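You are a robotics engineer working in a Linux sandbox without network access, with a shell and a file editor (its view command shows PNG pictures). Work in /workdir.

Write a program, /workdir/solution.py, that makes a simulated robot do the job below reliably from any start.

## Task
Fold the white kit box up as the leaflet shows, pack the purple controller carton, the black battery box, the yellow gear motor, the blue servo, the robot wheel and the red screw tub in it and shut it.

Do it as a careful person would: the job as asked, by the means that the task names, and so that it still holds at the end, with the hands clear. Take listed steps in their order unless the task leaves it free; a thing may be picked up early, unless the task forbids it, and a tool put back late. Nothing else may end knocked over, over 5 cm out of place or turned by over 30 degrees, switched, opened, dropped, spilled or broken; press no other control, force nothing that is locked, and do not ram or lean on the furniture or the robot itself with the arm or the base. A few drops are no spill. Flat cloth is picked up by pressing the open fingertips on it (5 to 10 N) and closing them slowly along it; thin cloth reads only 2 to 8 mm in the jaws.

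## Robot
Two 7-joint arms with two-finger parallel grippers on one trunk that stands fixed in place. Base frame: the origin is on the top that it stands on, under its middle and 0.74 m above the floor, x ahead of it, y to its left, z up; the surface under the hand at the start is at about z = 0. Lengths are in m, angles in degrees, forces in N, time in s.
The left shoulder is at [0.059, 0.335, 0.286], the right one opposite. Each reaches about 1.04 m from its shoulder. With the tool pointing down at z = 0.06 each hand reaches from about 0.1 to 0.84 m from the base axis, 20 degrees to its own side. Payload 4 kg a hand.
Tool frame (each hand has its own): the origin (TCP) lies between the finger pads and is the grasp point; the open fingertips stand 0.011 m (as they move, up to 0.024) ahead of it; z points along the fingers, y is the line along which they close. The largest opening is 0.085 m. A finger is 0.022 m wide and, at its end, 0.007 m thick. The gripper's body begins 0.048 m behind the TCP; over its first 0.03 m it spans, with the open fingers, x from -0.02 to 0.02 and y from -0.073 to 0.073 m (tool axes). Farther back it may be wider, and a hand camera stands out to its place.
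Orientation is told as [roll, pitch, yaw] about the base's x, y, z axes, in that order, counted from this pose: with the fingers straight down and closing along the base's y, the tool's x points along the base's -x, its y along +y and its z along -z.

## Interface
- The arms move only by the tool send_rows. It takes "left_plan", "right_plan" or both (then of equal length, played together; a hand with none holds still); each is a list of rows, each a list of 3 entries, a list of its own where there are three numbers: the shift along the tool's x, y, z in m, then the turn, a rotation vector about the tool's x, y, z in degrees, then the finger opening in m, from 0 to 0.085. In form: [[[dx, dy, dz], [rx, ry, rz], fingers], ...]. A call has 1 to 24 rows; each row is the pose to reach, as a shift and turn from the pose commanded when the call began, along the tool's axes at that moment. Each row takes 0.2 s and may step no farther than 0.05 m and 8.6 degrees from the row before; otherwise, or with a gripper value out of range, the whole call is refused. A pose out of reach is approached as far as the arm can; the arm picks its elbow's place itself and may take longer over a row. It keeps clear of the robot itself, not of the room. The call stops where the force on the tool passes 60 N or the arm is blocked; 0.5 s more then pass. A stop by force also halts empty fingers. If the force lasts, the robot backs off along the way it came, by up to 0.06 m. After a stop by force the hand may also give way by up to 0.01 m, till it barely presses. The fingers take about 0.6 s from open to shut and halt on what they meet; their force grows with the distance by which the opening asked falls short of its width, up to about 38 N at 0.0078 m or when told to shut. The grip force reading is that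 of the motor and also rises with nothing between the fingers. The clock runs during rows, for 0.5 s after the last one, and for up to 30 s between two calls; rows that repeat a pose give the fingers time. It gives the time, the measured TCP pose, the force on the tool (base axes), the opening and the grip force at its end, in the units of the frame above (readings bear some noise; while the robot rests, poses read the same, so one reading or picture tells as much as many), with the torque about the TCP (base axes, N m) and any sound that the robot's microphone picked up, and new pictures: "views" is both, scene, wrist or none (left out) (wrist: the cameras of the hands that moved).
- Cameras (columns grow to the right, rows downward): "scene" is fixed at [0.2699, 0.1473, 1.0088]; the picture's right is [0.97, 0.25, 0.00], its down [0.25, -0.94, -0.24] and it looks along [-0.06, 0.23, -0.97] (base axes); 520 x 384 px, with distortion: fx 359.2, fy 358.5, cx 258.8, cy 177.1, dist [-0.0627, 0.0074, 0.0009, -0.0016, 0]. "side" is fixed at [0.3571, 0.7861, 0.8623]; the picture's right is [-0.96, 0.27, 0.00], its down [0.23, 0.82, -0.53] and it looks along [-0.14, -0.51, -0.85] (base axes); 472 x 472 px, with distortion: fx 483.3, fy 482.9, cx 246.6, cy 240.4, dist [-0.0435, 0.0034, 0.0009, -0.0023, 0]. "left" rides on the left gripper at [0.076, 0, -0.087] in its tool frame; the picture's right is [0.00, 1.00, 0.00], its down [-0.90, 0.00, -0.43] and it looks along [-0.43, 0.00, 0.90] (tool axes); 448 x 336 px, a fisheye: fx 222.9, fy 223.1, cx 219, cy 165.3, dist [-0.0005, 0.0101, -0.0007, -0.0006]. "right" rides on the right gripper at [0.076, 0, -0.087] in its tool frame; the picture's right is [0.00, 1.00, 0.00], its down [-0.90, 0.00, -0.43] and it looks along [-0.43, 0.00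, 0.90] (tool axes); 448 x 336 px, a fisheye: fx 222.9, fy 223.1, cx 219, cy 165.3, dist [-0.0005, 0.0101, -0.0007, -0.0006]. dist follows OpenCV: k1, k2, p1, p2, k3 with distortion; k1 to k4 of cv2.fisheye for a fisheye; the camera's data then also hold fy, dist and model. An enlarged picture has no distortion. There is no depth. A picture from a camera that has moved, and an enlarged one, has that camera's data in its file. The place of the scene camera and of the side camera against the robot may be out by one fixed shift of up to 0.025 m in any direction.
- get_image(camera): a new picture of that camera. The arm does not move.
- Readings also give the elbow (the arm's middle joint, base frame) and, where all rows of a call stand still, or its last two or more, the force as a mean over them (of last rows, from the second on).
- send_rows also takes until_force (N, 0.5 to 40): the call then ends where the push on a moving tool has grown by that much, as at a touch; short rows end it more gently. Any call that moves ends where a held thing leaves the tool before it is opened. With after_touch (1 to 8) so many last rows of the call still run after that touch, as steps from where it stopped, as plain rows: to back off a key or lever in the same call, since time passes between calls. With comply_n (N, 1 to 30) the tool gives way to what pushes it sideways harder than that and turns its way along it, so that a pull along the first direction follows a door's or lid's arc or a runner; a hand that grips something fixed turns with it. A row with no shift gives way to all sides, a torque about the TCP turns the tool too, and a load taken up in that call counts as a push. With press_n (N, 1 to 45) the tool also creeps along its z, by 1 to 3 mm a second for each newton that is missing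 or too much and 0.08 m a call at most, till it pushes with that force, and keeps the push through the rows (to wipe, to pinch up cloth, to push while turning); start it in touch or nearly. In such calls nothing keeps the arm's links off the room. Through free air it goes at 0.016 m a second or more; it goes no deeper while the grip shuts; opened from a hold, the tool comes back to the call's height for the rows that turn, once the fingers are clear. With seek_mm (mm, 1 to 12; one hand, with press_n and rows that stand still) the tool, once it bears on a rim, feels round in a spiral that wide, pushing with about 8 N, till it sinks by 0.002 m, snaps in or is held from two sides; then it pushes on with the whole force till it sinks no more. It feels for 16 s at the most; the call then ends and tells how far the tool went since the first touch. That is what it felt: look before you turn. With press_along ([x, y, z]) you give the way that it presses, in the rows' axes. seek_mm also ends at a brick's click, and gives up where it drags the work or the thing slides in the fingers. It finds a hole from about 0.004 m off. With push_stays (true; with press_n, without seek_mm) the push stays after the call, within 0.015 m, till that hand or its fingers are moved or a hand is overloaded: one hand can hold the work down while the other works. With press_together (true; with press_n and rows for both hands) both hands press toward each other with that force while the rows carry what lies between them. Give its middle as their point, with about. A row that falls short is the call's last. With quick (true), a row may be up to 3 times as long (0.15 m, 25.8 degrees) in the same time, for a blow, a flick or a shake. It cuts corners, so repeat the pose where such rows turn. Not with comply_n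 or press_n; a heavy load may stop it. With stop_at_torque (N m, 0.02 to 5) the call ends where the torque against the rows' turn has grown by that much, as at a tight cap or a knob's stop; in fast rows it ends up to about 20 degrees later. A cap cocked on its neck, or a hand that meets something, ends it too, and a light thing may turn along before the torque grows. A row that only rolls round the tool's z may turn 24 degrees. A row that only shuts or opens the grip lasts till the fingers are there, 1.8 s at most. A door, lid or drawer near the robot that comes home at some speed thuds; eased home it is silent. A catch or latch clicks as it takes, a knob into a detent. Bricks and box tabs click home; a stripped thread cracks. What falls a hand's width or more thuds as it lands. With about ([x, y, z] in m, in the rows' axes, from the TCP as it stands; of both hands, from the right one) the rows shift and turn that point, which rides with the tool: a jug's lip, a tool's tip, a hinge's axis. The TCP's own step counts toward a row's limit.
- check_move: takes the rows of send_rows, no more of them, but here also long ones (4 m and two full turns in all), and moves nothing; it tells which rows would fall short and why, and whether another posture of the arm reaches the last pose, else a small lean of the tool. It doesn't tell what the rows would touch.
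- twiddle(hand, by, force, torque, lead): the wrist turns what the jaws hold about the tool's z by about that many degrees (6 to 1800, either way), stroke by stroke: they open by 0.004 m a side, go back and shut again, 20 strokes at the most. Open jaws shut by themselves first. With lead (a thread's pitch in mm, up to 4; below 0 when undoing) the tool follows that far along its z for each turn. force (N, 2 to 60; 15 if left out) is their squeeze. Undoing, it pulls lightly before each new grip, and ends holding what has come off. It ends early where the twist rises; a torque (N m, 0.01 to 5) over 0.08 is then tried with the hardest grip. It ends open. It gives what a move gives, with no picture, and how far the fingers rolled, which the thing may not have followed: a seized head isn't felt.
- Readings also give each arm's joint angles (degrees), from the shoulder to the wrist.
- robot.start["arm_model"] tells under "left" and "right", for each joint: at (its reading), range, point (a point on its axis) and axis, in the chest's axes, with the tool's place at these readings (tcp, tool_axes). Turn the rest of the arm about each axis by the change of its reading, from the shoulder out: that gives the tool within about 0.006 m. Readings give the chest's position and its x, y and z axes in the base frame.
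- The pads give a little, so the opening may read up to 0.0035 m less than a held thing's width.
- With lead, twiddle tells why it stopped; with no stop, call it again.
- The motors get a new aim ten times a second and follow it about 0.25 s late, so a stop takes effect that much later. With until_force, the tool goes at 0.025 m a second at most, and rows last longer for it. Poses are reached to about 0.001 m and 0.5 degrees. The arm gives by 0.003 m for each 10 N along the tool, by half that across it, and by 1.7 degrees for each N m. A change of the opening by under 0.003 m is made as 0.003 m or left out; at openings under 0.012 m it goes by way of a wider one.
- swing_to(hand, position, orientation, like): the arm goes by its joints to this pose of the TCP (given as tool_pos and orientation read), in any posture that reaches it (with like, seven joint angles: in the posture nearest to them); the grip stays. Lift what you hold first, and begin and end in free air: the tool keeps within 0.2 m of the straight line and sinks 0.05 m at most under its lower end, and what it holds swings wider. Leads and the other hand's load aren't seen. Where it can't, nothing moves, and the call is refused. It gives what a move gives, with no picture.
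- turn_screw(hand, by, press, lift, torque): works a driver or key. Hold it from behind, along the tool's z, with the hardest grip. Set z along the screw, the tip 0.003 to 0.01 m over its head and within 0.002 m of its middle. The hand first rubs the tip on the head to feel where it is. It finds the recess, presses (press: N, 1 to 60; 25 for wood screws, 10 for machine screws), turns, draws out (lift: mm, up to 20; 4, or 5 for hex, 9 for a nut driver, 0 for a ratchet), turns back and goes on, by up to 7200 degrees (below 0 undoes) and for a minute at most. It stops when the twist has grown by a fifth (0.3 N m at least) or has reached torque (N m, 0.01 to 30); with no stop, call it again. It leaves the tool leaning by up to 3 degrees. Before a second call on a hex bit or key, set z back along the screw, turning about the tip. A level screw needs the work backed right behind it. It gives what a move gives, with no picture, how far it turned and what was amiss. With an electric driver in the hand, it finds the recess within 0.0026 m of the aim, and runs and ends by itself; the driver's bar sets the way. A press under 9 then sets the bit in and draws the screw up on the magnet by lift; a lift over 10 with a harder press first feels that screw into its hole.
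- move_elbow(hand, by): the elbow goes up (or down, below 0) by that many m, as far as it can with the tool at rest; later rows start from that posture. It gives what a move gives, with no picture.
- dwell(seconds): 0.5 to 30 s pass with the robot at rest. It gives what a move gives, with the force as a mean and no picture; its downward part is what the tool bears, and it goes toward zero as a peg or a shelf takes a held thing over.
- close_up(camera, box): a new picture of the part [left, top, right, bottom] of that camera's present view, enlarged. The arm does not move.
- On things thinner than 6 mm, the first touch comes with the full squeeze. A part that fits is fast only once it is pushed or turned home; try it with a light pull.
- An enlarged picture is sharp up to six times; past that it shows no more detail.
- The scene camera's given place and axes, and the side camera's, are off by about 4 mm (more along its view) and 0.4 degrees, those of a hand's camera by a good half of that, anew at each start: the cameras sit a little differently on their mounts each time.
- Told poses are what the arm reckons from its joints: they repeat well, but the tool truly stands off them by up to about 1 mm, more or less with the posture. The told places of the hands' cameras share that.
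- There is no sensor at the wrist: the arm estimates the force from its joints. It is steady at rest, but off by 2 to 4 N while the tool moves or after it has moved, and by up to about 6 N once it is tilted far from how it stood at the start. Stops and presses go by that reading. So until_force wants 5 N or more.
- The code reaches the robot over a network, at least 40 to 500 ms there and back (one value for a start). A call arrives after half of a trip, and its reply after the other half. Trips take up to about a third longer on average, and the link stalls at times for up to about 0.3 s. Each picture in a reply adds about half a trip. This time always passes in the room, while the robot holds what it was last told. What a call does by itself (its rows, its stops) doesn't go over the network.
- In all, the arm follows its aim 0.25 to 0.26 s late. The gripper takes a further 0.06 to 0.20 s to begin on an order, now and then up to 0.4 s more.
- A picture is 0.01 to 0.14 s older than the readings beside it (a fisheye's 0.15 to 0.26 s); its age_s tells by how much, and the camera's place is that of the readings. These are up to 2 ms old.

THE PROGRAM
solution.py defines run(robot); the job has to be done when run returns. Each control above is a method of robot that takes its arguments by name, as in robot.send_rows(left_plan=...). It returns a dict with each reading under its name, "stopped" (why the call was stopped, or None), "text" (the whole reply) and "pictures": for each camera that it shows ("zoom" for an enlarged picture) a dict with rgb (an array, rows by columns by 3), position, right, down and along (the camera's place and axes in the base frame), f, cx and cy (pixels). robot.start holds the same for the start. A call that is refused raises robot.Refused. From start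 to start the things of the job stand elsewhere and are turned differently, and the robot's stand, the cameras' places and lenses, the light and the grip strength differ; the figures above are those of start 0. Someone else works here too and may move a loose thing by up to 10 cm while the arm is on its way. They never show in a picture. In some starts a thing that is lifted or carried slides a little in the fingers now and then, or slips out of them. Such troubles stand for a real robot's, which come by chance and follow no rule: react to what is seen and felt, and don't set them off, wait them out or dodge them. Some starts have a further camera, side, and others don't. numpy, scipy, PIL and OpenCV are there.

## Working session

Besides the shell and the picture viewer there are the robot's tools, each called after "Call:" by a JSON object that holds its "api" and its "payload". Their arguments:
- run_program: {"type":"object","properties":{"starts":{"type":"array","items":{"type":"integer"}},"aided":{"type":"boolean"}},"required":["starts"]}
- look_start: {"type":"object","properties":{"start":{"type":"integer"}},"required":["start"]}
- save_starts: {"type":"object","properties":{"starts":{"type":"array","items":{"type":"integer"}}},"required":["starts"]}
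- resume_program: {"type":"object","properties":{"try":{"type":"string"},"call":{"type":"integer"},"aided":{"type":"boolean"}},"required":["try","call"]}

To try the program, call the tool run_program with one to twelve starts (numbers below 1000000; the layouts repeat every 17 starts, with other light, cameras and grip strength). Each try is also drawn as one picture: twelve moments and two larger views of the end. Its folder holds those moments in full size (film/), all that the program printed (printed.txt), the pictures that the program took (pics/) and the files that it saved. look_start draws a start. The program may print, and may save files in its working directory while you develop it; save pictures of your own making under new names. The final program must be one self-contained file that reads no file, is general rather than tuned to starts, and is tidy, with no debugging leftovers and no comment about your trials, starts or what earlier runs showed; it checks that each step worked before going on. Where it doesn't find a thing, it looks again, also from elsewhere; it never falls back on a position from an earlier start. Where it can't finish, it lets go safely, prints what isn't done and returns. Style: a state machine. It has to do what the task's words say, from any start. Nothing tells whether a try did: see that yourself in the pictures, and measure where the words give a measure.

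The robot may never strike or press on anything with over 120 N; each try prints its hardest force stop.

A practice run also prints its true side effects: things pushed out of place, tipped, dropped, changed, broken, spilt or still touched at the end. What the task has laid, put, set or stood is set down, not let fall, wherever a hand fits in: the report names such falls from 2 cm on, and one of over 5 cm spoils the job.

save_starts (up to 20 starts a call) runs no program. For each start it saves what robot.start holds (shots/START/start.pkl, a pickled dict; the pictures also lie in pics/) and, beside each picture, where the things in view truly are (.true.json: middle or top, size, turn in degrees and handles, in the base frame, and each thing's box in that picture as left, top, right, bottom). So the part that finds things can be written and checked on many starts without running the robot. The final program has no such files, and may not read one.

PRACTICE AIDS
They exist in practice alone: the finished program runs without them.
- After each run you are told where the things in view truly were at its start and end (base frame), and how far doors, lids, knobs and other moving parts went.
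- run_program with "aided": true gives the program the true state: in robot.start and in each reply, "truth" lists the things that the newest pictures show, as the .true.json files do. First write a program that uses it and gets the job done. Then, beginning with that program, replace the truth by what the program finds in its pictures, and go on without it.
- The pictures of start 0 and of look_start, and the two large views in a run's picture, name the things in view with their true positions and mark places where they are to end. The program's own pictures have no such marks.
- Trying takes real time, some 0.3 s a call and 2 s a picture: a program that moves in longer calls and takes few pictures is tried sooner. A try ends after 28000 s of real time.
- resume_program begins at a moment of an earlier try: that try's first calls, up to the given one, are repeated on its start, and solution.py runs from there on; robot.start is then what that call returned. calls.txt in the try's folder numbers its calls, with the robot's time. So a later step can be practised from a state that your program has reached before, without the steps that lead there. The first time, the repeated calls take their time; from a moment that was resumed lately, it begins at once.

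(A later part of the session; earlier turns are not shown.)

Call:
{"api": "run_program", "payload": {"starts": [102,103,104,106,107,110,111,112,113,114,115,118], "aided": true}}

```text
start 102: the program ran to its end; ended at 1258 s after 680 calls; force stops 0; side effects: none; picture: runs/068_start102/film.png
truly, at the start (base frame, m): white kit box middle [0.23, 0.247, 0.001], turned 134.0 degrees; purple controller carton middle [0.495, 0.463, 0.013], turned -139.0 degrees; white kit box inside top [0.229, 0.246, 0.002], turned 134.0 degrees; black battery box middle [0.428, 0.405, 0.013], turned -142.0 degrees; yellow gear motor middle [0.446, 0.52, 0.014], turned -138.0 degrees; blue servo middle [0.38, 0.462, 0.012], turned -141.0 degrees; robot wheel middle [0.397, 0.578, 0.013], turned -137.0 degrees; red screw tub middle [0.33, 0.521, 0.014], turned -140.0 degrees; box leaflet middle [0.326, -0.022, 0.133], turned -143.0 degrees; white kit box left side middle [0.319, 0.155, 0.001], turned to 0.0 degrees (shut 90.0, open 0.0); white kit box left back ear middle [0.246, 0.086, 0.001], turned to 0.0 degrees (shut 90.0, open 0.0); white kit box left front ear middle [0.392, 0.226, 0.001], turned to -0.0 degrees (shut 90.0, open 0.0); white kit box left lid wing middle [0.167, 0.022, 0.001], turned to 0.0 degrees (shut 90.0, open 0.0); goods tray middle [0.413, 0.492, 0.005], turned -140.0 degrees; white kit box back wall middle [0.157, 0.177, 0.001], turned to -0.0 degrees (shut 90.0, open 0.0); white kit box inner wall middle [0.345, 0.357, 0.001], turned to -0.0 degrees (shut 90.0, open 0.0)
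truly, at the end (base frame, m): white kit box middle [0.061, 0.166, 0.001], turned 91.0 degrees; white kit box wall top middle [0.133, 0.168, 0.054], turned to 89.5 degrees (shut 90.0, open 0.0); white kit box lid flap middle [0.127, 0.167, 0.033], turned to 88.5 degrees (shut 90.0, open 0.0); white kit box front wall middle [0.135, 0.168, 0.028], turned to 89.5 degrees (shut 90.0, open 0.0); white kit box inner wall middle [0.13, 0.167, 0.028], turned to 89.7 degrees (shut 90.0, open 0.0); white kit box lid middle [0.055, 0.166, 0.055], turned to 91.3 degrees (shut 90.0, open 0.0); white kit box right lid wing middle [0.057, 0.262, 0.034], turned to 92.1 degrees (shut 90.0, open 0.0); white kit box left lid wing middle [0.062, 0.069, 0.034], turned to 91.6 degrees (shut 90.0, open 0.0); white kit box back wall middle [-0.015, 0.164, 0.028], turned to 87.9 degrees (shut 90.0, open 0.0); white kit box right side middle [0.058, 0.267, 0.028], turned to 89.3 degrees (shut 90.0, open 0.0); white kit box left side middle [0.063, 0.065, 0.028], turned to 89.8 degrees (shut 90.0, open 0.0); box leaflet middle [0.327, -0.025, 0.133], turned -144.0 degrees; goods tray middle [0.413, 0.492, 0.005], turned -140.0 degrees
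truly, parts that move: white kit box left side turns from 90 (shut) to 0 (open) degrees: 0 at the start, 0 to 165.2 on the way, 89.8 at the end; white kit box left back ear turns from 90 (shut) to 0 (open) degrees: 0 at the start, -82 to 172 on the way, 92.9 at the end; white kit box left front ear turns from 90 (shut) to 0 (open) degrees: -0 at the start, -75.8 to 172 on the way, 89.6 at the end; white kit box left lid wing turns from 90 (shut) to 0 (open) degrees: 0 at the start, 0 to 172 on the way, 91.6 at the end; white kit box back wall turns from 90 (shut) to 0 (open) degrees: -0 at the start, -0.4 to 90.5 on the way, 87.9 at the end; white kit box inner wall turns from 90 (shut) to 0 (open) degrees: -0 at the start, -0 to 120.9 on the way, 89.7 at the end; white kit box wall top turns from 90 (shut) to 0 (open) degrees: -0 at the start, -0 to 92.7 on the way, 89.5 at the end; white kit box front wall turns from 90 (shut) to 0 (open) degrees: -0 at the start, -0 to 90.6 on the way, 89.5 at the end

start 103: the program ran to its end; ended at 825 s after 442 calls; force stops 0; side effects: none; picture: runs/068_start103/film.png
truly, at the start (base frame, m): white kit box middle [0.31, 0.35, 0.001], turned 127.0 degrees; purple controller carton middle [0.608, 0.663, 0.013], turned -115.0 degrees; white kit box inside top [0.31, 0.349, 0.002], turned 127.0 degrees; black battery box middle [0.569, 0.584, 0.013], turned -118.0 degrees; yellow gear motor middle [0.539, 0.697, 0.014], turned -114.0 degrees; blue servo middle [0.502, 0.617, 0.012], turned -117.0 degrees; robot wheel middle [0.471, 0.73, 0.013], turned -113.0 degrees; red screw tub middle [0.432, 0.651, 0.014], turned -116.0 degrees; box leaflet middle [0.548, 0.109, 0.133], turned -137.0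 degrees; white kit box left back ear middle [0.308, 0.188, 0.001], turned to 0.0 degrees (shut 90.0, open 0.0); white kit box left lid wing middle [0.222, 0.133, 0.001], turned to 0.0 degrees (shut 90.0, open 0.0); white kit box left side middle [0.388, 0.249, 0.001], turned to 0.0 degrees (shut 90.0, open 0.0); white kit box right front ear middle [0.314, 0.513, 0.001], turned to -0.0 degrees (shut 90.0, open 0.0); white kit box wall top middle [0.414, 0.429, 0.001], turned to -0.0 degrees (shut 90.0, open 0.0); white kit box inner wall middle [0.436, 0.446, 0.001], turned to -0.0 degrees (shut 90.0, open 0.0); white kit box front wall middle [0.391, 0.412, 0.001], turned to -0.0 degrees (shut 90.0, open 0.0)
truly, at the end (base frame, m): white kit box middle [0.399, 0.392, 0.001], turned 63.0 degrees; white kit box inside top [0.398, 0.393, 0.002], turned 63.0 degrees; white kit box wall top middle [0.463, 0.359, 0.054], turned to 93.3 degrees (shut 90.0, open 0.0); white kit box front wall middle [0.466, 0.358, 0.028], turned to 89.5 degrees (shut 90.0, open 0.0); white kit box lid flap middle [0.458, 0.362, 0.03], turned to 87.0 degrees (shut 90.0, open 0.0); white kit box inner wall middle [0.461, 0.361, 0.028], turned to 85.9 degrees (shut 90.0, open 0.0); white kit box right front ear middle [0.496, 0.424, 0.028], turned to 89.6 degrees (shut 90.0, open 0.0); white kit box lid middle [0.394, 0.395, 0.053], turned to 92.8 degrees (shut 90.0, open 0.0); white kit box left lid wing middle [0.353, 0.307, 0.033], turned to 92.5 degrees (shut 90.0, open 0.0); white kit box left side middle [0.353, 0.302, 0.028], turned to 89.5 degrees (shut 90.0, open 0.0); white kit box right lid wing middle [0.441, 0.48, 0.033], turned to 91.8 degrees (shut 90.0, open 0.0); white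 kit box back wall middle [0.331, 0.426, 0.028], turned to 87.8 degrees (shut 90.0, open 0.0); white kit box right side middle [0.445, 0.482, 0.028], turned to 89.5 degrees (shut 90.0, open 0.0); box leaflet middle [0.548, 0.109, 0.133], turned -137.0 degrees; yellow polishing cloth middle [0.766, 0.45, 0.018], its own corners [[0.804, 0.384, 0.001], [0.874, 0.433, 0.007], [0.69, 0.494, 0.001], [0.671, 0.368, 0.001]], 29% lying open; goods tray middle [0.52, 0.657, 0.005], turned -116.0 degrees
truly, parts that move: white kit box left back ear turns from 90 (shut) to 0 (open) degrees: 0 at the start, -76.8 to 172 on the way, 89.6 at the end; white kit box left lid wing turns from 90 (shut) to 0 (open) degrees: 0 at the start, 0 to 172 on the way, 92.5 at the end; white kit box left side turns from 90 (shut) to 0 (open) degrees: 0 at the start, 0 to 163.7 on the way, 89.5 at the end; white kit box right front ear turns from 90 (shut) to 0 (open) degrees: -0 at the start, -75.4 to 172 on the way, 89.6 at the end; white kit box wall top turns from 90 (shut) to 0 (open) degrees: -0 at the start, -0.1 to 95 on the way, 93.3 at the end; white kit box inner wall turns from 90 (shut) to 0 (open) degrees: -0 at the start, -0.1 to 121 on the way, 85.9 at the end; white kit box front wall turns from 90 (shut) to 0 (open) degrees: -0 at the start, -0 to 90.7 on the way, 89.5 at the end; white kit box back wall turns from 90 (shut) to 0 (open) degrees: -0 at the start, -0.3 to 90.5 on the way, 87.8 at the end

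start 104: the program ran to its end; ended at 784 s after 427 calls; force stops 0; side effects: none; picture: runs/068_start104/film.png
truly, at the start (base frame, m): white kit box middle [0.327, 0.381, 0.001], turned 117.0 degrees; purple controller carton middle [0.62, 0.603, 0.013], turned -132.0 degrees; white kit box inside top [0.326, 0.381, 0.002], turned 117.0 degrees; black battery box middle [0.561, 0.539, 0.013], turned -135.0 degrees; yellow gear motor middle [0.564, 0.655, 0.014], turned -131.0 degrees; blue servo middle [0.506, 0.589, 0.012], turned -134.0 degrees; robot wheel middle [0.509, 0.706, 0.013], turned -130.0 degrees; red screw tub middle [0.449, 0.642, 0.014], turned -133.0 degrees; box leaflet middle [0.534, 0.149, 0.133], turned -132.0 degrees; white kit box wall top middle [0.443, 0.441, 0.001], turned to -0.0 degrees (shut 90.0, open 0.0); white kit box front wall middle [0.417, 0.428, 0.001], turned to -0.0 degrees (shut 90.0, open 0.0); white kit box inner wall middle [0.468, 0.454, 0.001], turned to -0.0 degrees (shut 90.0, open 0.0); white kit box right front ear middle [0.359, 0.541, 0.001], turned to -0.0 degrees (shut 90.0, open 0.0); white kit box right side middle [0.269, 0.494, 0.001], turned to 0.0 degrees (shut 90.0, open 0.0); white kit box left front ear middle [0.476, 0.315, 0.001], turned to -0.0 degrees (shut 90.0, open 0.0); white kit box left back ear middle [0.297, 0.222, 0.001], turned to 0.0 degrees (shut 90.0, open 0.0)
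truly, at the end (base frame, m): white kit box middle [0.286, 0.265, 0.001], turned -17.0 degrees; white kit box wall top middle [0.265, 0.195, 0.054], turned to 89.8 degrees (shut 90.0, open 0.0); white kit box lid flap middle [0.267, 0.201, 0.037], turned to 89.4 degrees (shut 90.0, open 0.0); white kit box front wall middle [0.265, 0.193, 0.028], turned to 89.5 degrees (shut 90.0, open 0.0); white kit box inner wall middle [0.266, 0.198, 0.028], turned to 89.4 degrees (shut 90.0, open 0.0); white kit box left front ear middle [0.196, 0.216, 0.028], turned to 89.6 degrees (shut 90.0, open 0.0); white kit box lid middle [0.288, 0.27, 0.057], turned to 90.1 degrees (shut 90.0, open 0.0); white kit box left lid wing middle [0.193, 0.293, 0.036], turned to 91.7 degrees (shut 90.0, open 0.0); white kit box left side middle [0.189, 0.293, 0.028], turned to 89.2 degrees (shut 90.0, open 0.0); white kit box right lid wing middle [0.379, 0.238, 0.036], turned to 91.8 degrees (shut 90.0, open 0.0); white kit box back wall middle [0.307, 0.337, 0.028], turned to 87.7 degrees (shut 90.0, open 0.0); white kit box right side middle [0.383, 0.236, 0.028], turned to 89.7 degrees (shut 90.0, open 0.0); box leaflet middle [0.534, 0.149, 0.133], turned -132.0 degrees; goods tray middle [0.535, 0.622, 0.005], turned -133.0 degrees
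truly, parts that move: white kit box wall top turns from 90 (shut) to 0 (open) degrees: -0 at the start, -0.1 to 90 on the way, 89.8 at the end; white kit box front wall turns from 90 (shut) to 0 (open) degrees: -0 at the start, -0.2 to 89.8 on the way, 89.5 at the end; white kit box inner wall turns from 90 (shut) to 0 (open) degrees: -0 at the start, -0.1 to 106.9 on the way, 89.4 at the end; white kit box right front ear turns from 90 (shut) to 0 (open) degrees: -0 at the start, -77 to 172 on the way, 89.6 at the end; white kit box right side turns from 90 (shut) to 0 (open) degrees: 0 at the start, 0 to 165.4 on the way, 89.7 at the end; white kit box left front ear turns from 90 (shut) to 0 (open) degrees: -0 at the start, -71.6 to 172 on the way, 89.6 at the end; white kit box left back ear turns from 90 (shut) to 0 (open) degrees: 0 at the start, -72.9 to 172 on the way, 89.6 at the end; white kit box left lid wing turns from 90 (shut) to 0 (open) degrees: 0 at the start, 0 to 172 on the way, 91.7 at the end

start 106: the program ran to its end; ended at 798 s after 399 calls; force stops 0; side effects: none; picture: runs/068_start106/film.png
truly, at the start (base frame, m): white kit box middle [0.298, 0.37, 0.001], turned 110.0 degrees; purple controller carton middle [0.62, 0.601, 0.013], turned -140.0 degrees; white kit box inside top [0.297, 0.369, 0.002], turned 110.0 degrees; black battery box middle [0.551, 0.546, 0.013], turned -143.0 degrees; yellow gear motor middle [0.572, 0.66, 0.014], turned -139.0 degrees; blue servo middle [0.505, 0.604, 0.012], turned -142.0 degrees; robot wheel middle [0.524, 0.72, 0.013], turned -138.0 degrees; red screw tub middle [0.456, 0.665, 0.014], turned -141.0 degrees; goods tray middle [0.538, 0.633, 0.005],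 turned -141.0 degrees; white kit box right front ear middle [0.351, 0.524, 0.001], turned to -0.0 degrees (shut 90.0, open 0.0); white kit box inner wall middle [0.447, 0.423, 0.001], turned to -0.0 degrees (shut 90.0, open 0.0); box leaflet middle [0.499, 0.135, 0.133], turned -122.0 degrees; white kit box wall top middle [0.42, 0.413, 0.001], turned to -0.0 degrees (shut 90.0, open 0.0); white kit box front wall middle [0.393, 0.404, 0.001], turned to -0.0 degrees (shut 90.0, open 0.0); white kit box right side middle [0.255, 0.49, 0.001], turned to 0.0 degrees (shut 90.0, open 0.0); yellow polishing cloth middle [0.766, 0.45, 0.018], its own corners [[0.804, 0.384, 0.001], [0.874, 0.433, 0.007], [0.69, 0.494, 0.001], [0.671, 0.368, 0.001]], 29% lying open
truly, at the end (base frame, m): white kit box middle [0.299, 0.268, 0.001], turned -36.0 degrees; purple controller carton middle [0.322, 0.216, 0.011], turned 55.0 degrees; white kit box inside top [0.3, 0.269, 0.002], turned -36.0 degrees; black battery box middle [0.277, 0.319, 0.011], turned -126.0 degrees; yellow gear motor middle [0.288, 0.239, 0.012], turned -129.0 degrees; blue servo middle [0.358, 0.264, 0.01], turned 55.0 degrees; robot wheel middle [0.247, 0.273, 0.011], turned -24.0 degrees; red screw tub middle [0.322, 0.3, 0.012], turned 157.0 degrees; white kit box wall top middle [0.256, 0.209, 0.054], turned to 96.0 degrees (shut 90.0, open 0.0); white kit box lid flap middle [0.26, 0.214, 0.035], turned to 88.7 degrees (shut 90.0, open 0.0); white kit box front wall middle [0.255, 0.207, 0.028], turned to 89.5 degrees (shut 90.0, open 0.0); white kit box inner wall middle [0.258, 0.211, 0.027], turned to 83.2 degrees (shut 90.0, open 0.0); white kit box left front ear middle [0.198, 0.251, 0.027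], turned to 89.6 degrees (shut 90.0, open 0.0); white kit box right front ear middle [0.315, 0.167, 0.027], turned to 89.6 degrees (shut 90.0, open 0.0); white kit box lid middle [0.302, 0.272, 0.056], turned to 91.0 degrees (shut 90.0, open 0.0); white kit box back wall middle [0.343, 0.329, 0.028], turned to 87.7 degrees (shut 90.0, open 0.0)
truly, parts that move: white kit box right front ear turns from 90 (shut) to 0 (open) degrees: -0 at the start, -77.4 to 172 on the way, 89.6 at the end; white kit box inner wall turns from 90 (shut) to 0 (open) degrees: -0 at the start, -0.1 to 106.7 on the way, 83.2 at the end; white kit box wall top turns from 90 (shut) to 0 (open) degrees: -0 at the start, -0 to 96.5 on the way, 96 at the end; white kit box front wall turns from 90 (shut) to 0 (open) degrees: -0 at the start, -0 to 90.4 on the way, 89.5 at the end; white kit box right side turns from 90 (shut) to 0 (open) degrees: 0 at the start, 0 to 165.6 on the way, 89.8 at the end; white kit box back wall turns from 90 (shut) to 0 (open) degrees: -0 at the start, -0.6 to 90.5 on the way, 87.7 at the end; white kit box left side turns from 90 (shut) to 0 (open) degrees: 0 at the start, 0 to 164.5 on the way, 89.8 at the end; white kit box left back ear turns from 90 (shut) to 0 (open) degrees: 0 at the start, -80.7 to 172 on the way, 90.9 at the end

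start 107: the program ran to its end; ended at 1178 s after 633 calls; force stops 0; side effects: none; picture: runs/068_start107/film.png
truly, at the start (base frame, m): white kit box middle [0.138, 0.11, 0.001], turned 126.0 degrees; purple controller carton middle [0.389, 0.397, 0.013], turned -139.0 degrees; white kit box inside top [0.137, 0.109, 0.002], turned 126.0 degrees; black battery box middle [0.322, 0.341, 0.013], turned -142.0 degrees; yellow gear motor middle [0.34, 0.455, 0.014], turned -138.0 degrees; blue servo middle [0.274, 0.397, 0.012], turned -141.0 degrees; robot wheel middle [0.291, 0.514, 0.013], turned -137.0 degrees; red screw tub middle [0.224, 0.457, 0.014], turned -140.0 degrees; box leaflet middle [0.319, -0.067, 0.133], turned -143.0 degrees; goods tray middle [0.307, 0.427, 0.005], turned -140.0 degrees; white kit box left front ear middle [0.295, 0.067, 0.001], turned to -0.0 degrees (shut 90.0, open 0.0); white kit box inner wall middle [0.266, 0.203, 0.001], turned to -0.0 degrees (shut 90.0, open 0.0); white kit box left side middle [0.213, 0.007, 0.001], turned to 0.0 degrees (shut 90.0, open 0.0); white kit box wall top middle [0.243, 0.186, 0.001], turned to -0.0 degrees (shut 90.0, open 0.0); white kit box front wall middle [0.22, 0.169, 0.001], turned to -0.0 degrees (shut 90.0, open 0.0); yellow polishing cloth middle [0.554, 0.238, 0.018], its own corners [[0.592, 0.172, 0.001], [0.662, 0.221, 0.007], [0.478, 0.282, 0.001], [0.459, 0.156, 0.001]], 29% lying open
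truly, at the end (base frame, m): white kit box wall top middle [0.039, 0.155, 0.054], turned to 92.4 degrees (shut 90.0, open 0.0); white kit box front wall middle [0.041, 0.154, 0.028], turned to 89.5 degrees (shut 90.0, open 0.0); white kit box lid flap middle [0.033, 0.156, 0.032], turned to 87.9 degrees (shut 90.0, open 0.0); white kit box inner wall middle [0.036, 0.155, 0.028], turned to 86.8 degrees (shut 90.0, open 0.0); white kit box lid middle [-0.037, 0.17, 0.054], turned to 92.0 degrees (shut 90.0, open 0.0); white kit box left lid wing middle [-0.053, 0.074, 0.033], turned to 91.3 degrees (shut 90.0, open 0.0); white kit box back wall middle [-0.106, 0.184, 0.028], turned to 88.0 degrees (shut 90.0, open 0.0); white kit box left side middle [-0.052, 0.07, 0.028], turned to 89.4 degrees (shut 90.0, open 0.0); white kit box right lid wing middle [-0.015, 0.265, 0.033], turned to 91.3 degrees (shut 90.0, open 0.0); white kit box right side middle [-0.012, 0.268, 0.028], turned to 89.5 degrees (shut 90.0, open 0.0); box leaflet middle [0.319, -0.067, 0.133], turned -143.0 degrees; goods tray middle [0.307, 0.427, 0.005], turned -140.0 degrees
truly, parts that move: white kit box left front ear turns from 90 (shut) to 0 (open) degrees: -0 at the start, -75.8 to 172 on the way, 89.6 at the end; white kit box inner wall turns from 90 (shut) to 0 (open) degrees: -0 at the start, -0 to 125.6 on the way, 86.8 at the end; white kit box left side turns from 90 (shut) to 0 (open) degrees: 0 at the start, 0 to 165.2 on the way, 89.4 at the end; white kit box wall top turns from 90 (shut) to 0 (open) degrees: -0 at the start, -0 to 95.8 on the way, 92.4 at the end; white kit box front wall turns from 90 (shut) to 0 (open) degrees: -0 at the start, -0 to 90.5 on the way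, 89.5 at the end; white kit box left back ear turns from 90 (shut) to 0 (open) degrees: 0 at the start, -82 to 172 on the way, 92 at the end; white kit box right front ear turns from 90 (shut) to 0 (open) degrees: -0 at the start, -72.3 to 172 on the way, 89.6 at the end; white kit box back wall turns from 90 (shut) to 0 (open) degrees: -0 at the start, -0.6 to 90.5 on the way, 88 at the end

start 110: the program ran to its end; ended at 1135 s after 600 calls; force stops 1, the hardest at 60 N; side effects: none; picture: runs/068_start110/film.png
truly, at the start (base frame, m): white kit box middle [0.221, 0.224, 0.001], turned 140.0 degrees; purple controller carton middle [0.465, 0.456, 0.013], turned -147.0 degrees; white kit box inside top [0.22, 0.223, 0.002], turned 140.0 degrees; black battery box middle [0.39, 0.41, 0.013], turned -150.0 degrees; yellow gear motor middle [0.425, 0.521, 0.014], turned -146.0 degrees; blue servo middle [0.352, 0.473, 0.012], turned -149.0 degrees; robot wheel middle [0.386, 0.585, 0.013], turned -145.0 degrees; red screw tub middle [0.311, 0.539, 0.014], turned -148.0 degrees; box leaflet middle [0.375, -0.018, 0.133], turned -135.0 degrees; white kit box left side middle [0.318, 0.141, 0.001], turned to 0.0 degrees (shut 90.0, open 0.0); white kit box left back ear middle [0.253, 0.065, 0.001], turned to 0.0 degrees (shut 90.0, open 0.0); white kit box left front ear middle [0.384, 0.219, 0.001], turned to -0.0 degrees (shut 90.0, open 0.0); white kit box left lid wing middle [0.18, -0.007, 0.001], turned to 0.0 degrees (shut 90.0, open 0.0); goods tray middle [0.388, 0.498, 0.005], turned -148.0 degrees; white kit box back wall middle [0.155, 0.146, 0.001], turned to -0.0 degrees (shut 90.0, open 0.0); white kit box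 front wall middle [0.286, 0.301, 0.001], turned to -0.0 degrees (shut 90.0, open 0.0)
truly, at the end (base frame, m): white kit box wall top middle [0.124, 0.157, 0.054], turned to 93.6 degrees (shut 90.0, open 0.0); white kit box lid flap middle [0.118, 0.157, 0.034], turned to 88.6 degrees (shut 90.0, open 0.0); white kit box front wall middle [0.126, 0.157, 0.028], turned to 89.5 degrees (shut 90.0, open 0.0); white kit box lid middle [0.046, 0.161, 0.055], turned to 91.1 degrees (shut 90.0, open 0.0); white kit box left lid wing middle [0.045, 0.064, 0.035], turned to 91.5 degrees (shut 90.0, open 0.0); white kit box right lid wing middle [0.055, 0.258, 0.035], turned to 91.3 degrees (shut 90.0, open 0.0); white kit box left side middle [0.046, 0.06, 0.028], turned to 89.9 degrees (shut 90.0, open 0.0); white kit box right side middle [0.057, 0.262, 0.028], turned to 89.8 degrees (shut 90.0, open 0.0); white kit box back wall middle [-0.024, 0.165, 0.028], turned to 87.7 degrees (shut 90.0, open 0.0); box leaflet middle [0.375, -0.018, 0.133], turned -135.0 degrees; goods tray middle [0.388, 0.498, 0.005], turned -148.0 degrees
truly, parts that move: white kit box left side turns from 90 (shut) to 0 (open) degrees: 0 at the start, 0 to 164.5 on the way, 89.9 at the end; white kit box left back ear turns from 90 (shut) to 0 (open) degrees: 0 at the start, -80.4 to 172 on the way, 90 at the end; white kit box left front ear turns from 90 (shut) to 0 (open) degrees: -0 at the start, -74.1 to 172 on the way, 89.6 at the end; white kit box left lid wing turns from 90 (shut) to 0 (open) degrees: 0 at the start, 0 to 172 on the way, 91.5 at the end; white kit box back wall turns from 90 (shut) to 0 (open) degrees: -0 at the start, -0.4 to 90.5 on the way, 87.7 at the end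; white kit box front wall turns from 90 (shut) to 0 (open) degrees: -0 at the start, -0 to 90.7 on the way, 89.5 at the end; white kit box inner wall turns from 90 (shut) to 0 (open) degrees: -0 at the start, -0 to 125.5 on the way, 85.6 at the end; white kit box wall top turns from 90 (shut) to 0 (open) degrees: -0 at the start, -0 to 96.8 on the way, 93.6 at the end

start 111: the program ran to its end; ended at 1235 s after 573 calls; force stops 0; side effects: none; picture: runs/068_start111/film.png
truly, at the start (base frame, m): white kit box middle [0.204, 0.225, 0.001], turned 144.0 degrees; purple controller carton middle [0.475, 0.446, 0.013], turned -140.0 degrees; white kit box inside top [0.203, 0.224, 0.002], turned 144.0 degrees; black battery box middle [0.407, 0.39, 0.013], turned -143.0 degrees; yellow gear motor middle [0.427, 0.504, 0.014], turned -139.0 degrees; blue servo middle [0.36, 0.447, 0.012], turned -142.0 degrees; robot wheel middle [0.379, 0.563, 0.013], turned -138.0 degrees; red screw tub middle [0.31, 0.507, 0.014], turned -141.0 degrees; box leaflet middle [0.382, 0.031, 0.133], turned -125.0 degrees; goods tray middle [0.393, 0.477, 0.005], turned -141.0 degrees; white kit box left back ear middle [0.247, 0.069, 0.001], turned to 0.0 degrees (shut 90.0, open 0.0); white kit box left side middle [0.307, 0.149, 0.001], turned to 0.0 degrees (shut 90.0, open 0.0); white kit box left lid wing middle [0.179, -0.008, 0.001], turned to 0.0 degrees (shut 90.0, open 0.0); white kit box left front ear middle [0.367, 0.231, 0.001], turned to -0.0 degrees (shut 90.0, open 0.0); white kit box inner wall middle [0.298, 0.353, 0.001], turned to -0.0 degrees (shut 90.0, open 0.0); white kit box back wall middle [0.144, 0.144, 0.001], turned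 to -0.0 degrees (shut 90.0, open 0.0)
truly, at the end (base frame, m): white kit box middle [0.044, 0.163, 0.001], turned 88.0 degrees; purple controller carton middle [0.074, 0.21, 0.011], turned -3.0 degrees; yellow gear motor middle [0.057, 0.17, 0.012], turned -180.0 degrees; blue servo middle [0.016, 0.212, 0.01], turned 178.0 degrees; robot wheel middle [0.071, 0.114, 0.011], turned 138.0 degrees; red screw tub middle [0.003, 0.165, 0.012], turned -144.0 degrees; white kit box wall top middle [0.117, 0.161, 0.054], turned to 91.6 degrees (shut 90.0, open 0.0); white kit box front wall middle [0.119, 0.16, 0.028], turned to 89.5 degrees (shut 90.0, open 0.0); white kit box lid flap middle [0.11, 0.161, 0.03], turned to 87.3 degrees (shut 90.0, open 0.0); white kit box inner wall middle [0.114, 0.161, 0.028], turned to 87.6 degrees (shut 90.0, open 0.0); white kit box left front ear middle [0.114, 0.089, 0.027], turned to 89.6 degrees (shut 90.0, open 0.0); white kit box right front ear middle [0.119, 0.232, 0.027], turned to 89.6 degrees (shut 90.0, open 0.0); white kit box lid middle [0.039, 0.164, 0.053], turned to 92.6 degrees (shut 90.0, open 0.0); white kit box left lid wing middle [0.038, 0.067, 0.033], turned to 92.3 degrees (shut 90.0, open 0.0); white kit box back wall middle [-0.031, 0.166, 0.028], turned to 88.0 degrees (shut 90.0, open 0.0); white kit box left side middle [0.04, 0.062, 0.028], turned to 89.8 degrees (shut 90.0, open 0.0)
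truly, parts that move: white kit box left back ear turns from 90 (shut) to 0 (open) degrees: 0 at the start, -79.9 to 172 on the way, 89.6 at the end; white kit box left side turns from 90 (shut) to 0 (open) degrees: 0 at the start, 0 to 164.4 on the way, 89.8 at the end; white kit box left lid wing turns from 90 (shut) to 0 (open) degrees: 0 at the start, 0 to 172 on the way, 92.3 at the end; white kit box left front ear turns from 90 (shut) to 0 (open) degrees: -0 at the start, -74 to 172 on the way, 89.6 at the end; white kit box inner wall turns from 90 (shut) to 0 (open) degrees: -0 at the start, -0 to 105.2 on the way, 87.6 at the end; white kit box back wall turns from 90 (shut) to 0 (open) degrees: -0 at the start, -0.4 to 90.5 on the way, 88 at the end; white kit box front wall turns from 90 (shut) to 0 (open) degrees: -0 at the start, -0 to 90.5 on the way, 89.5 at the end; white kit box wall top turns from 90 (shut) to 0 (open) degrees: -0 at the start, -0 to 94.3 on the way, 91.6 at the end

start 112: the program ran to its end; ended at 895 s after 457 calls; force stops 0; side effects: none; picture: runs/068_start112/film.png
truly, at the start (base frame, m): white kit box middle [0.141, 0.177, 0.001], turned -12.0 degrees; purple controller carton middle [0.115, -0.169, 0.013], turned 89.0 degrees; white kit box inside top [0.141, 0.178, 0.002], turned -12.0 degrees; black battery box middle [0.118, -0.081, 0.013], turned 86.0 degrees; yellow gear motor middle [0.191, -0.172, 0.014], turned 90.0 degrees; blue servo middle [0.192, -0.084, 0.012], turned 87.0 degrees; robot wheel middle [0.267, -0.175, 0.013], turned 91.0 degrees; red screw tub middle [0.27, -0.087, 0.014], turned 88.0 degrees; white kit box right side middle [0.265, 0.15, 0.001], turned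 to 0.0 degrees (shut 90.0, open 0.0); white kit box right front ear middle [0.244, 0.051, 0.001], turned to -0.0 degrees (shut 90.0, open 0.0); white kit box right back ear middle [0.286, 0.249, 0.001], turned to 0.0 degrees (shut 90.0, open 0.0); goods tray middle [0.193, -0.128, 0.005], turned 88.0 degrees
truly, at the end (base frame, m): white kit box middle [0.254, 0.235, 0.001], turned 2.0 degrees; white kit box wall top middle [0.256, 0.162, 0.054], turned to 89.1 degrees (shut 90.0, open 0.0); white kit box lid flap middle [0.256, 0.168, 0.036], turned to 89.3 degrees (shut 90.0, open 0.0); white kit box front wall middle [0.256, 0.16, 0.028], turned to 89.5 degrees (shut 90.0, open 0.0); white kit box right front ear middle [0.328, 0.165, 0.027], turned to 89.6 degrees (shut 90.0, open 0.0); white kit box lid middle [0.254, 0.24, 0.056], turned to 90.3 degrees (shut 90.0, open 0.0); white kit box right lid wing middle [0.351, 0.239, 0.036], turned to 91.8 degrees (shut 90.0, open 0.0); white kit box right side middle [0.355, 0.238, 0.028], turned to 89.7 degrees (shut 90.0, open 0.0); white kit box back wall middle [0.251, 0.31, 0.028], turned to 87.7 degrees (shut 90.0, open 0.0); white kit box left side middle [0.152, 0.231, 0.028], turned to 89.2 degrees (shut 90.0, open 0.0); goods tray middle [0.193, -0.128, 0.005], turned 88.0 degrees; box leaflet middle [-0.17, 0.296, 0.133], turned 101.0 degrees
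truly, parts that move: white kit box right side turns from 90 (shut) to 0 (open) degrees: 0 at the start, 0 to 164.2 on the way, 89.7 at the end; white kit box right front ear turns from 90 (shut) to 0 (open) degrees: -0 at the start, -73.3 to 172 on the way, 89.6 at the end; white kit box right back ear turns from 90 (shut) to 0 (open) degrees: 0 at the start, -78.7 to 172 on the way, 91.6 at the end; white kit box front wall turns from 90 (shut) to 0 (open) degrees: -0 at the start, -13 to 90.3 on the way, 89.5 at the end; white kit box back wall turns from 90 (shut) to 0 (open) degrees: -0 at the start, -0.7 to 90.5 on the way, 87.7 at the end; white kit box wall top turns from 90 (shut) to 0 (open) degrees: -0 at the start, -0 to 89.2 on the way, 89.1 at the end; white kit box right lid wing turns from 90 (shut) to 0 (open) degrees: 0 at the start, 0 to 172 on the way, 91.8 at the end; white kit box inner wall turns from 90 (shut) to 0 (open) degrees: -0 at the start, -0 to 106.6 on the way, 90.1 at the end

start 113: the program ran to its end; ended at 1165 s after 518 calls; force stops 0; side effects: none; picture: runs/068_start113/film.png
truly, at the start (base frame, m): white kit box middle [0.219, 0.214, 0.001], turned 124.0 degrees; purple controller carton middle [0.482, 0.481, 0.013], turned -143.0 degrees; white kit box inside top [0.218, 0.213, 0.002], turned 124.0 degrees; black battery box middle [0.411, 0.43, 0.013], turned -146.0 degrees; yellow gear motor middle [0.438, 0.543, 0.014], turned -142.0 degrees; blue servo middle [0.367, 0.49, 0.012], turned -145.0 degrees; robot wheel middle [0.393, 0.605, 0.013], turned -141.0 degrees; red screw tub middle [0.322, 0.553, 0.014], turned -144.0 degrees; box leaflet middle [0.381, -0.032, 0.133],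 turned -130.0 degrees; goods tray middle [0.402, 0.517, 0.005], turned -144.0 degrees; white kit box left side middle [0.291, 0.108, 0.001], turned to 0.0 degrees (shut 90.0, open 0.0); white kit box left front ear middle [0.374, 0.166, 0.001], turned to -0.0 degrees (shut 90.0, open 0.0); white kit box left back ear middle [0.208, 0.052, 0.001], turned to 0.0 degrees (shut 90.0, open 0.0); white kit box left lid wing middle [0.119, 0.002, 0.001], turned to 0.0 degrees (shut 90.0, open 0.0); white kit box right front ear middle [0.231, 0.376, 0.001], turned to -0.0 degrees (shut 90.0, open 0.0); white kit box front wall middle [0.302, 0.271, 0.001], turned to -0.0 degrees (shut 90.0, open 0.0)
truly, at the end (base frame, m): white kit box wall top middle [0.188, 0.084, 0.054], turned to 86.9 degrees (shut 90.0, open 0.0); white kit box front wall middle [0.187, 0.082, 0.028], turned to 89.5 degrees (shut 90.0, open 0.0); white kit box inner wall middle [0.189, 0.086, 0.028], turned to 92.3 degrees (shut 90.0, open 0.0); white kit box lid middle [0.221, 0.153, 0.052], turned to 92.3 degrees (shut 90.0, open 0.0); white kit box left lid wing middle [0.133, 0.192, 0.032], turned to 92.7 degrees (shut 90.0, open 0.0); white kit box left side middle [0.128, 0.193, 0.028], turned to 89.3 degrees (shut 90.0, open 0.0); white kit box right lid wing middle [0.307, 0.109, 0.032], turned to 93.0 degrees (shut 90.0, open 0.0); white kit box back wall middle [0.252, 0.217, 0.028], turned to 89.0 degrees (shut 90.0, open 0.0); white kit box right side middle [0.31, 0.106, 0.028], turned to 89.9 degrees (shut 90.0, open 0.0); box leaflet middle [0.381, -0.032, 0.133], turned -130.0 degrees; goods tray middle [0.402, 0.517, 0.005], turned -144.0 degrees; yellow polishing cloth middle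 [0.624, 0.309, 0.018], its own corners [[0.663, 0.242, 0.001], [0.733, 0.291, 0.007], [0.549, 0.353, 0.001], [0.529, 0.226, 0.001]], 29% lying open
truly, parts that move: white kit box left side turns from 90 (shut) to 0 (open) degrees: 0 at the start, 0 to 164.6 on the way, 89.3 at the end; white kit box left front ear turns from 90 (shut) to 0 (open) degrees: -0 at the start, -74.5 to 172 on the way, 89.6 at the end; white kit box left back ear turns from 90 (shut) to 0 (open) degrees: 0 at the start, -81.1 to 172 on the way, 89.8 at the end; white kit box left lid wing turns from 90 (shut) to 0 (open) degrees: 0 at the start, 0 to 172 on the way, 92.7 at the end; white kit box right front ear turns from 90 (shut) to 0 (open) degrees: -0 at the start, -75.2 to 172 on the way, 89.6 at the end; white kit box front wall turns from 90 (shut) to 0 (open) degrees: -0 at the start, -0.2 to 90.5 on the way, 89.5 at the end; white kit box wall top turns from 90 (shut) to 0 (open) degrees: -0 at the start, -0 to 88.4 on the way, 86.9 at the end; white kit box inner wall turns from 90 (shut) to 0 (open) degrees: -0 at the start, -0 to 125.7 on the way, 92.3 at the end

start 114: the program ran to its end; ended at 1875 s after 865 calls; force stops 0; side effects: none; picture: runs/068_start114/film.png
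truly, at the start (base frame, m): white kit box middle [0.108, 0.122, 0.001], turned 124.0 degrees; purple controller carton middle [0.405, 0.376, 0.013], turned -133.0 degrees; white kit box inside top [0.107, 0.121, 0.002], turned 124.0 degrees; black battery box middle [0.344, 0.313, 0.013], turned -136.0 degrees; yellow gear motor middle [0.35, 0.429, 0.014], turned -132.0 degrees; blue servo middle [0.291, 0.364, 0.012], turned -135.0 degrees; robot wheel middle [0.295, 0.482, 0.013], turned -131.0 degrees; red screw tub middle [0.234, 0.418, 0.014], turned -134.0 degrees; box leaflet middle [0.257, -0.102, 0.133], turned -146.0 degrees; white kit box left front ear middle [0.264, 0.073, 0.001], turned to -0.0 degrees (shut 90.0, open 0.0); white kit box left side middle [0.18, 0.016, 0.001], turned to 0.0 degrees (shut 90.0, open 0.0); white kit box inner wall middle [0.24, 0.211, 0.001], turned to -0.0 degrees (shut 90.0, open 0.0); white kit box wall top middle [0.216, 0.195, 0.001], turned to -0.0 degrees (shut 90.0, open 0.0); white kit box front wall middle [0.192, 0.179, 0.001], turned to -0.0 degrees (shut 90.0, open 0.0); goods tray middle [0.32, 0.397, 0.005], turned -134.0 degrees; yellow polishing cloth middle [0.554, 0.238, 0.018], its own corners [[0.592, 0.172, 0.001], [0.662, 0.221, 0.007], [0.478, 0.282, 0.001], [0.459, 0.156, 0.001]], 29% lying open
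truly, at the end (base frame, m): white kit box middle [-0.03, 0.165, 0.001], turned 95.0 degrees; purple controller carton middle [-0.007, 0.216, 0.011], turned 5.0 degrees; white kit box inside top [-0.031, 0.165, 0.002], turned 95.0 degrees; black battery box middle [-0.049, 0.114, 0.011], turned 6.0 degrees; yellow gear motor middle [0.007, 0.169, 0.012], turned 9.0 degrees; blue servo middle [-0.066, 0.213, 0.01], turned 6.0 degrees; robot wheel middle [0.004, 0.122, 0.011], turned 115.0 degrees; red screw tub middle [-0.067, 0.157, 0.012], turned -23.0 degrees; white kit box lid flap middle [-0.26, 0.147, 0.116], turned to 59.5 degrees (shut 90.0, open 0.0); white kit box lid middle [-0.21, 0.151, 0.048], turned to 40.8 degrees (shut 90.0, open 0.0); white kit box left lid wing middle [-0.192, 0.055, 0.065], turned to 91.7 degrees (shut 90.0, open 0.0); white kit box right lid wing middle [-0.207, 0.248, 0.065], turned to 91.7 degrees (shut 90.0, open 0.0); white kit box left back ear middle [-0.094, 0.087, 0.027], turned to 92.4 degrees (shut 90.0, open 0.0); white kit box back wall middle [-0.13, 0.157, 0.001], turned to 0.0 degrees (shut 90.0, open 0.0); white kit box right back ear middle [-0.106, 0.232, 0.027], turned to 92.7 degrees (shut 90.0, open 0.0); white kit box right side middle [-0.038, 0.266, 0.028], turned to 89.9 degrees (shut 90.0, open 0.0)
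truly, parts that move: white kit box left front ear turns from 90 (shut) to 0 (open) degrees: -0 at the start, -74.9 to 172 on the way, 89.6 at the end; white kit box left side turns from 90 (shut) to 0 (open) degrees: 0 at the start, 0 to 164.8 on the way, 89.6 at the end; white kit box inner wall turns from 90 (shut) to 0 (open) degrees: -0 at the start, -0 to 105.5 on the way, 87.7 at the end; white kit box wall top turns from 90 (shut) to 0 (open) degrees: -0 at the start, -0.1 to 96 on the way, 91.5 at the end; white kit box front wall turns from 90 (shut) to 0 (open) degrees: -0 at the start, -0 to 90.5 on the way, 89.5 at the end; white kit box left back ear turns from 90 (shut) to 0 (open) degrees: 0 at the start, -81.8 to 172 on the way, 92.4 at the end; white kit box right front ear turns from 90 (shut) to 0 (open) degrees: -0 at the start, -72.6 to 172 on the way, 89.6 at the end; white kit box back wall turns from 90 (shut) to 0 (open) degrees: -0 at the start, -0.4 to 0.8 on the way, 0 at the end

start 115: the program ran to its end; ended at 1106 s after 521 calls; force stops 0; side effects: none; picture: runs/068_start115/film.png
truly, at the start (base frame, m): white kit box middle [0.116, 0.126, 0.001], turned 113.0 degrees; purple controller carton middle [0.416, 0.439, 0.013], turned -118.0 degrees; white kit box inside top [0.115, 0.125, 0.002], turned 113.0 degrees; black battery box middle [0.373, 0.362, 0.013], turned -121.0 degrees; yellow gear motor middle [0.35, 0.476, 0.014], turned -117.0 degrees; blue servo middle [0.308, 0.398, 0.012], turned -120.0 degrees; robot wheel middle [0.283, 0.513, 0.013], turned -116.0 degrees; red screw tub middle [0.24, 0.436, 0.014], turned -119.0 degrees; box leaflet middle [0.365, -0.054, 0.133], turned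 -135.0 degrees; white kit box left front ear middle [0.259, 0.048, 0.001], turned to -0.0 degrees (shut 90.0, open 0.0); white kit box inner wall middle [0.263, 0.187, 0.001], turned to -0.0 degrees (shut 90.0, open 0.0); goods tray middle [0.328, 0.437, 0.005], turned -119.0 degrees; white kit box wall top middle [0.236, 0.176, 0.001], turned to -0.0 degrees (shut 90.0, open 0.0); white kit box left side middle [0.166, 0.008, 0.001], turned to 0.0 degrees (shut 90.0, open 0.0); white kit box front wall middle [0.21, 0.165, 0.001], turned to -0.0 degrees (shut 90.0, open 0.0); yellow polishing cloth middle [0.554, 0.238, 0.018], its own corners [[0.592, 0.172, 0.001], [0.662, 0.221, 0.007], [0.478, 0.282, 0.001], [0.459, 0.156, 0.001]], 29% lying open
truly, at the end (base frame, m): white kit box middle [-0.03, 0.177, 0.001], turned 80.0 degrees; purple controller carton middle [0.001, 0.22, 0.011], turned 170.0 degrees; white kit box inside top [-0.032, 0.177, 0.002], turned 80.0 degrees; black battery box middle [-0.07, 0.129, 0.011], turned -11.0 degrees; yellow gear motor middle [0.001, 0.178, 0.012], turned -15.0 degrees; blue servo middle [-0.058, 0.232, 0.01], turned 171.0 degrees; robot wheel middle [-0.012, 0.128, 0.011], turned 107.0 degrees; red screw tub middle [-0.072, 0.173, 0.012], turned -70.0 degrees; white kit box wall top middle [0.041, 0.165, 0.054], turned to 87.9 degrees (shut 90.0, open 0.0); white kit box lid flap middle [0.035, 0.166, 0.033], turned to 88.6 degrees (shut 90.0, open 0.0); white kit box front wall middle [0.043, 0.164, 0.028], turned to 89.5 degrees (shut 90.0, open 0.0); white kit box inner wall middle [0.038, 0.165, 0.028], turned to 91.3 degrees (shut 90.0, open 0.0); white kit box left front ear middle [0.029, 0.094, 0.027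], turned to 89.6 degrees (shut 90.0, open 0.0); white kit box right front ear middle [0.053, 0.236, 0.027], turned to 89.6 degrees (shut 90.0, open 0.0); white kit box lid middle [-0.036, 0.178, 0.055], turned to 91.2 degrees (shut 90.0, open 0.0); white kit box left lid wing middle [-0.048, 0.082, 0.034], turned to 92.2 degrees (shut 90.0, open 0.0)
truly, parts that move: white kit box left front ear turns from 90 (shut) to 0 (open) degrees: -0 at the start, -75.8 to 172 on the way, 89.6 at the end; white kit box inner wall turns from 90 (shut) to 0 (open) degrees: -0 at the start, -0 to 125.3 on the way, 91.3 at the end; white kit box wall top turns from 90 (shut) to 0 (open) degrees: -0 at the start, -0 to 91.2 on the way, 87.9 at the end; white kit box left side turns from 90 (shut) to 0 (open) degrees: 0 at the start, 0 to 165.1 on the way, 89.8 at the end; white kit box front wall turns from 90 (shut) to 0 (open) degrees: -0 at the start, -14 to 90.5 on the way, 89.5 at the end; white kit box back wall turns from 90 (shut) to 0 (open) degrees: -0 at the start, -0.5 to 90.5 on the way, 90.5 at the end; white kit box right side turns from 90 (shut) to 0 (open) degrees: 0 at the start, 0 to 164 on the way, 89.7 at the end; white kit box left back ear turns from 90 (shut) to 0 (open) degrees: 0 at the start, -82 to 172 on the way, 92.6 at the end

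start 118: the program ran to its end; ended at 942 s after 491 calls; force stops 0; side effects: none; picture: runs/068_start118/film.png
truly, at the start (base frame, m): white kit box middle [0.209, 0.176, 0.001], turned 139.0 degrees; purple controller carton middle [0.471, 0.452, 0.013], turned -145.0 degrees; white kit box inside top [0.208, 0.175, 0.002], turned 139.0 degrees; black battery box middle [0.398, 0.403, 0.013], turned -148.0 degrees; yellow gear motor middle [0.428, 0.515, 0.014], turned -144.0 degrees; blue servo middle [0.356, 0.464, 0.012], turned -147.0 degrees; robot wheel middle [0.386, 0.578, 0.013], turned -143.0 degrees; red screw tub middle [0.313, 0.529, 0.014], turned -146.0 degrees; box leaflet middle [0.384, -0.043, 0.133], turned -135.0 degrees; white kit box left side middle [0.306, 0.093, 0.001], turned to 0.0 degrees (shut 90.0, open 0.0); white kit box left front ear middle [0.372, 0.17, 0.001], turned to -0.0 degrees (shut 90.0, open 0.0); white kit box left back ear middle [0.24, 0.017, 0.001], turned to 0.0 degrees (shut 90.0, open 0.0); white kit box front wall middle [0.275, 0.253, 0.001], turned to -0.0 degrees (shut 90.0, open 0.0); white kit box left lid wing middle [0.167, -0.054, 0.001], turned to 0.0 degrees (shut 90.0, open 0.0); white kit box back wall middle [0.143, 0.099, 0.001], turned to -0.0 degrees (shut 90.0, open 0.0); white kit box wall top middle [0.294, 0.275, 0.001], turned to -0.0 degrees (shut 90.0, open 0.0)
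truly, at the end (base frame, m): white kit box middle [0.34, 0.268, 0.001], turned 144.0 degrees; purple controller carton middle [0.319, 0.32, 0.011], turned -125.0 degrees; white kit box inside top [0.339, 0.267, 0.002], turned 144.0 degrees; black battery box middle [0.365, 0.217, 0.011], turned 56.0 degrees; yellow gear motor middle [0.34, 0.283, 0.012], turned -121.0 degrees; blue servo middle [0.281, 0.272, 0.01], turned -125.0 degrees; robot wheel middle [0.393, 0.264, 0.011], turned 121.0 degrees; red screw tub middle [0.323, 0.234, 0.012], turned -86.0 degrees; white kit box wall top middle [0.382, 0.327, 0.054], turned to 95.5 degrees (shut 90.0, open 0.0); white kit box lid flap middle [0.378, 0.322, 0.034], turned to 88.6 degrees (shut 90.0, open 0.0); white kit box front wall middle [0.383, 0.329, 0.028], turned to 89.5 degrees (shut 90.0, open 0.0); white kit box inner wall middle [0.38, 0.325, 0.028], turned to 83.7 degrees (shut 90.0, open 0.0); white kit box left front ear middle [0.44, 0.285, 0.027], turned to 89.6 degrees (shut 90.0, open 0.0); white kit box right front ear middle [0.324, 0.369, 0.027], turned to 89.6 degrees (shut 90.0, open 0.0); white kit box lid middle [0.336, 0.263, 0.055], turned to 91.1 degrees (shut 90.0, open 0.0); goods tray middle [0.392, 0.49, 0.005], turned -146.0 degrees
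truly, parts that move: white kit box left side turns from 90 (shut) to 0 (open) degrees: 0 at the start, 0 to 165.5 on the way, 90.1 at the end; white kit box left front ear turns from 90 (shut) to 0 (open) degrees: -0 at the start, -76.5 to 172 on the way, 89.6 at the end; white kit box left back ear turns from 90 (shut) to 0 (open) degrees: 0 at the start, -82 to 172.1 on the way, 90.2 at the end; white kit box front wall turns from 90 (shut) to 0 (open) degrees: -0 at the start, -0 to 90.4 on the way, 89.5 at the end; white kit box left lid wing turns from 90 (shut) to 0 (open) degrees: 0 at the start, 0 to 172 on the way, 91.8 at the end; white kit box back wall turns from 90 (shut) to 0 (open) degrees: -0 at the start, -0.3 to 90.5 on the way, 89.8 at the end; white kit box wall top turns from 90 (shut) to 0 (open) degrees: -0 at the start, -0 to 96.9 on the way, 95.5 at the end; white kit box lid turns from 90 (shut) to 0 (open) degrees: 0 at the start, -0.7 to 91.1 on the way, 91.1 at the end
```

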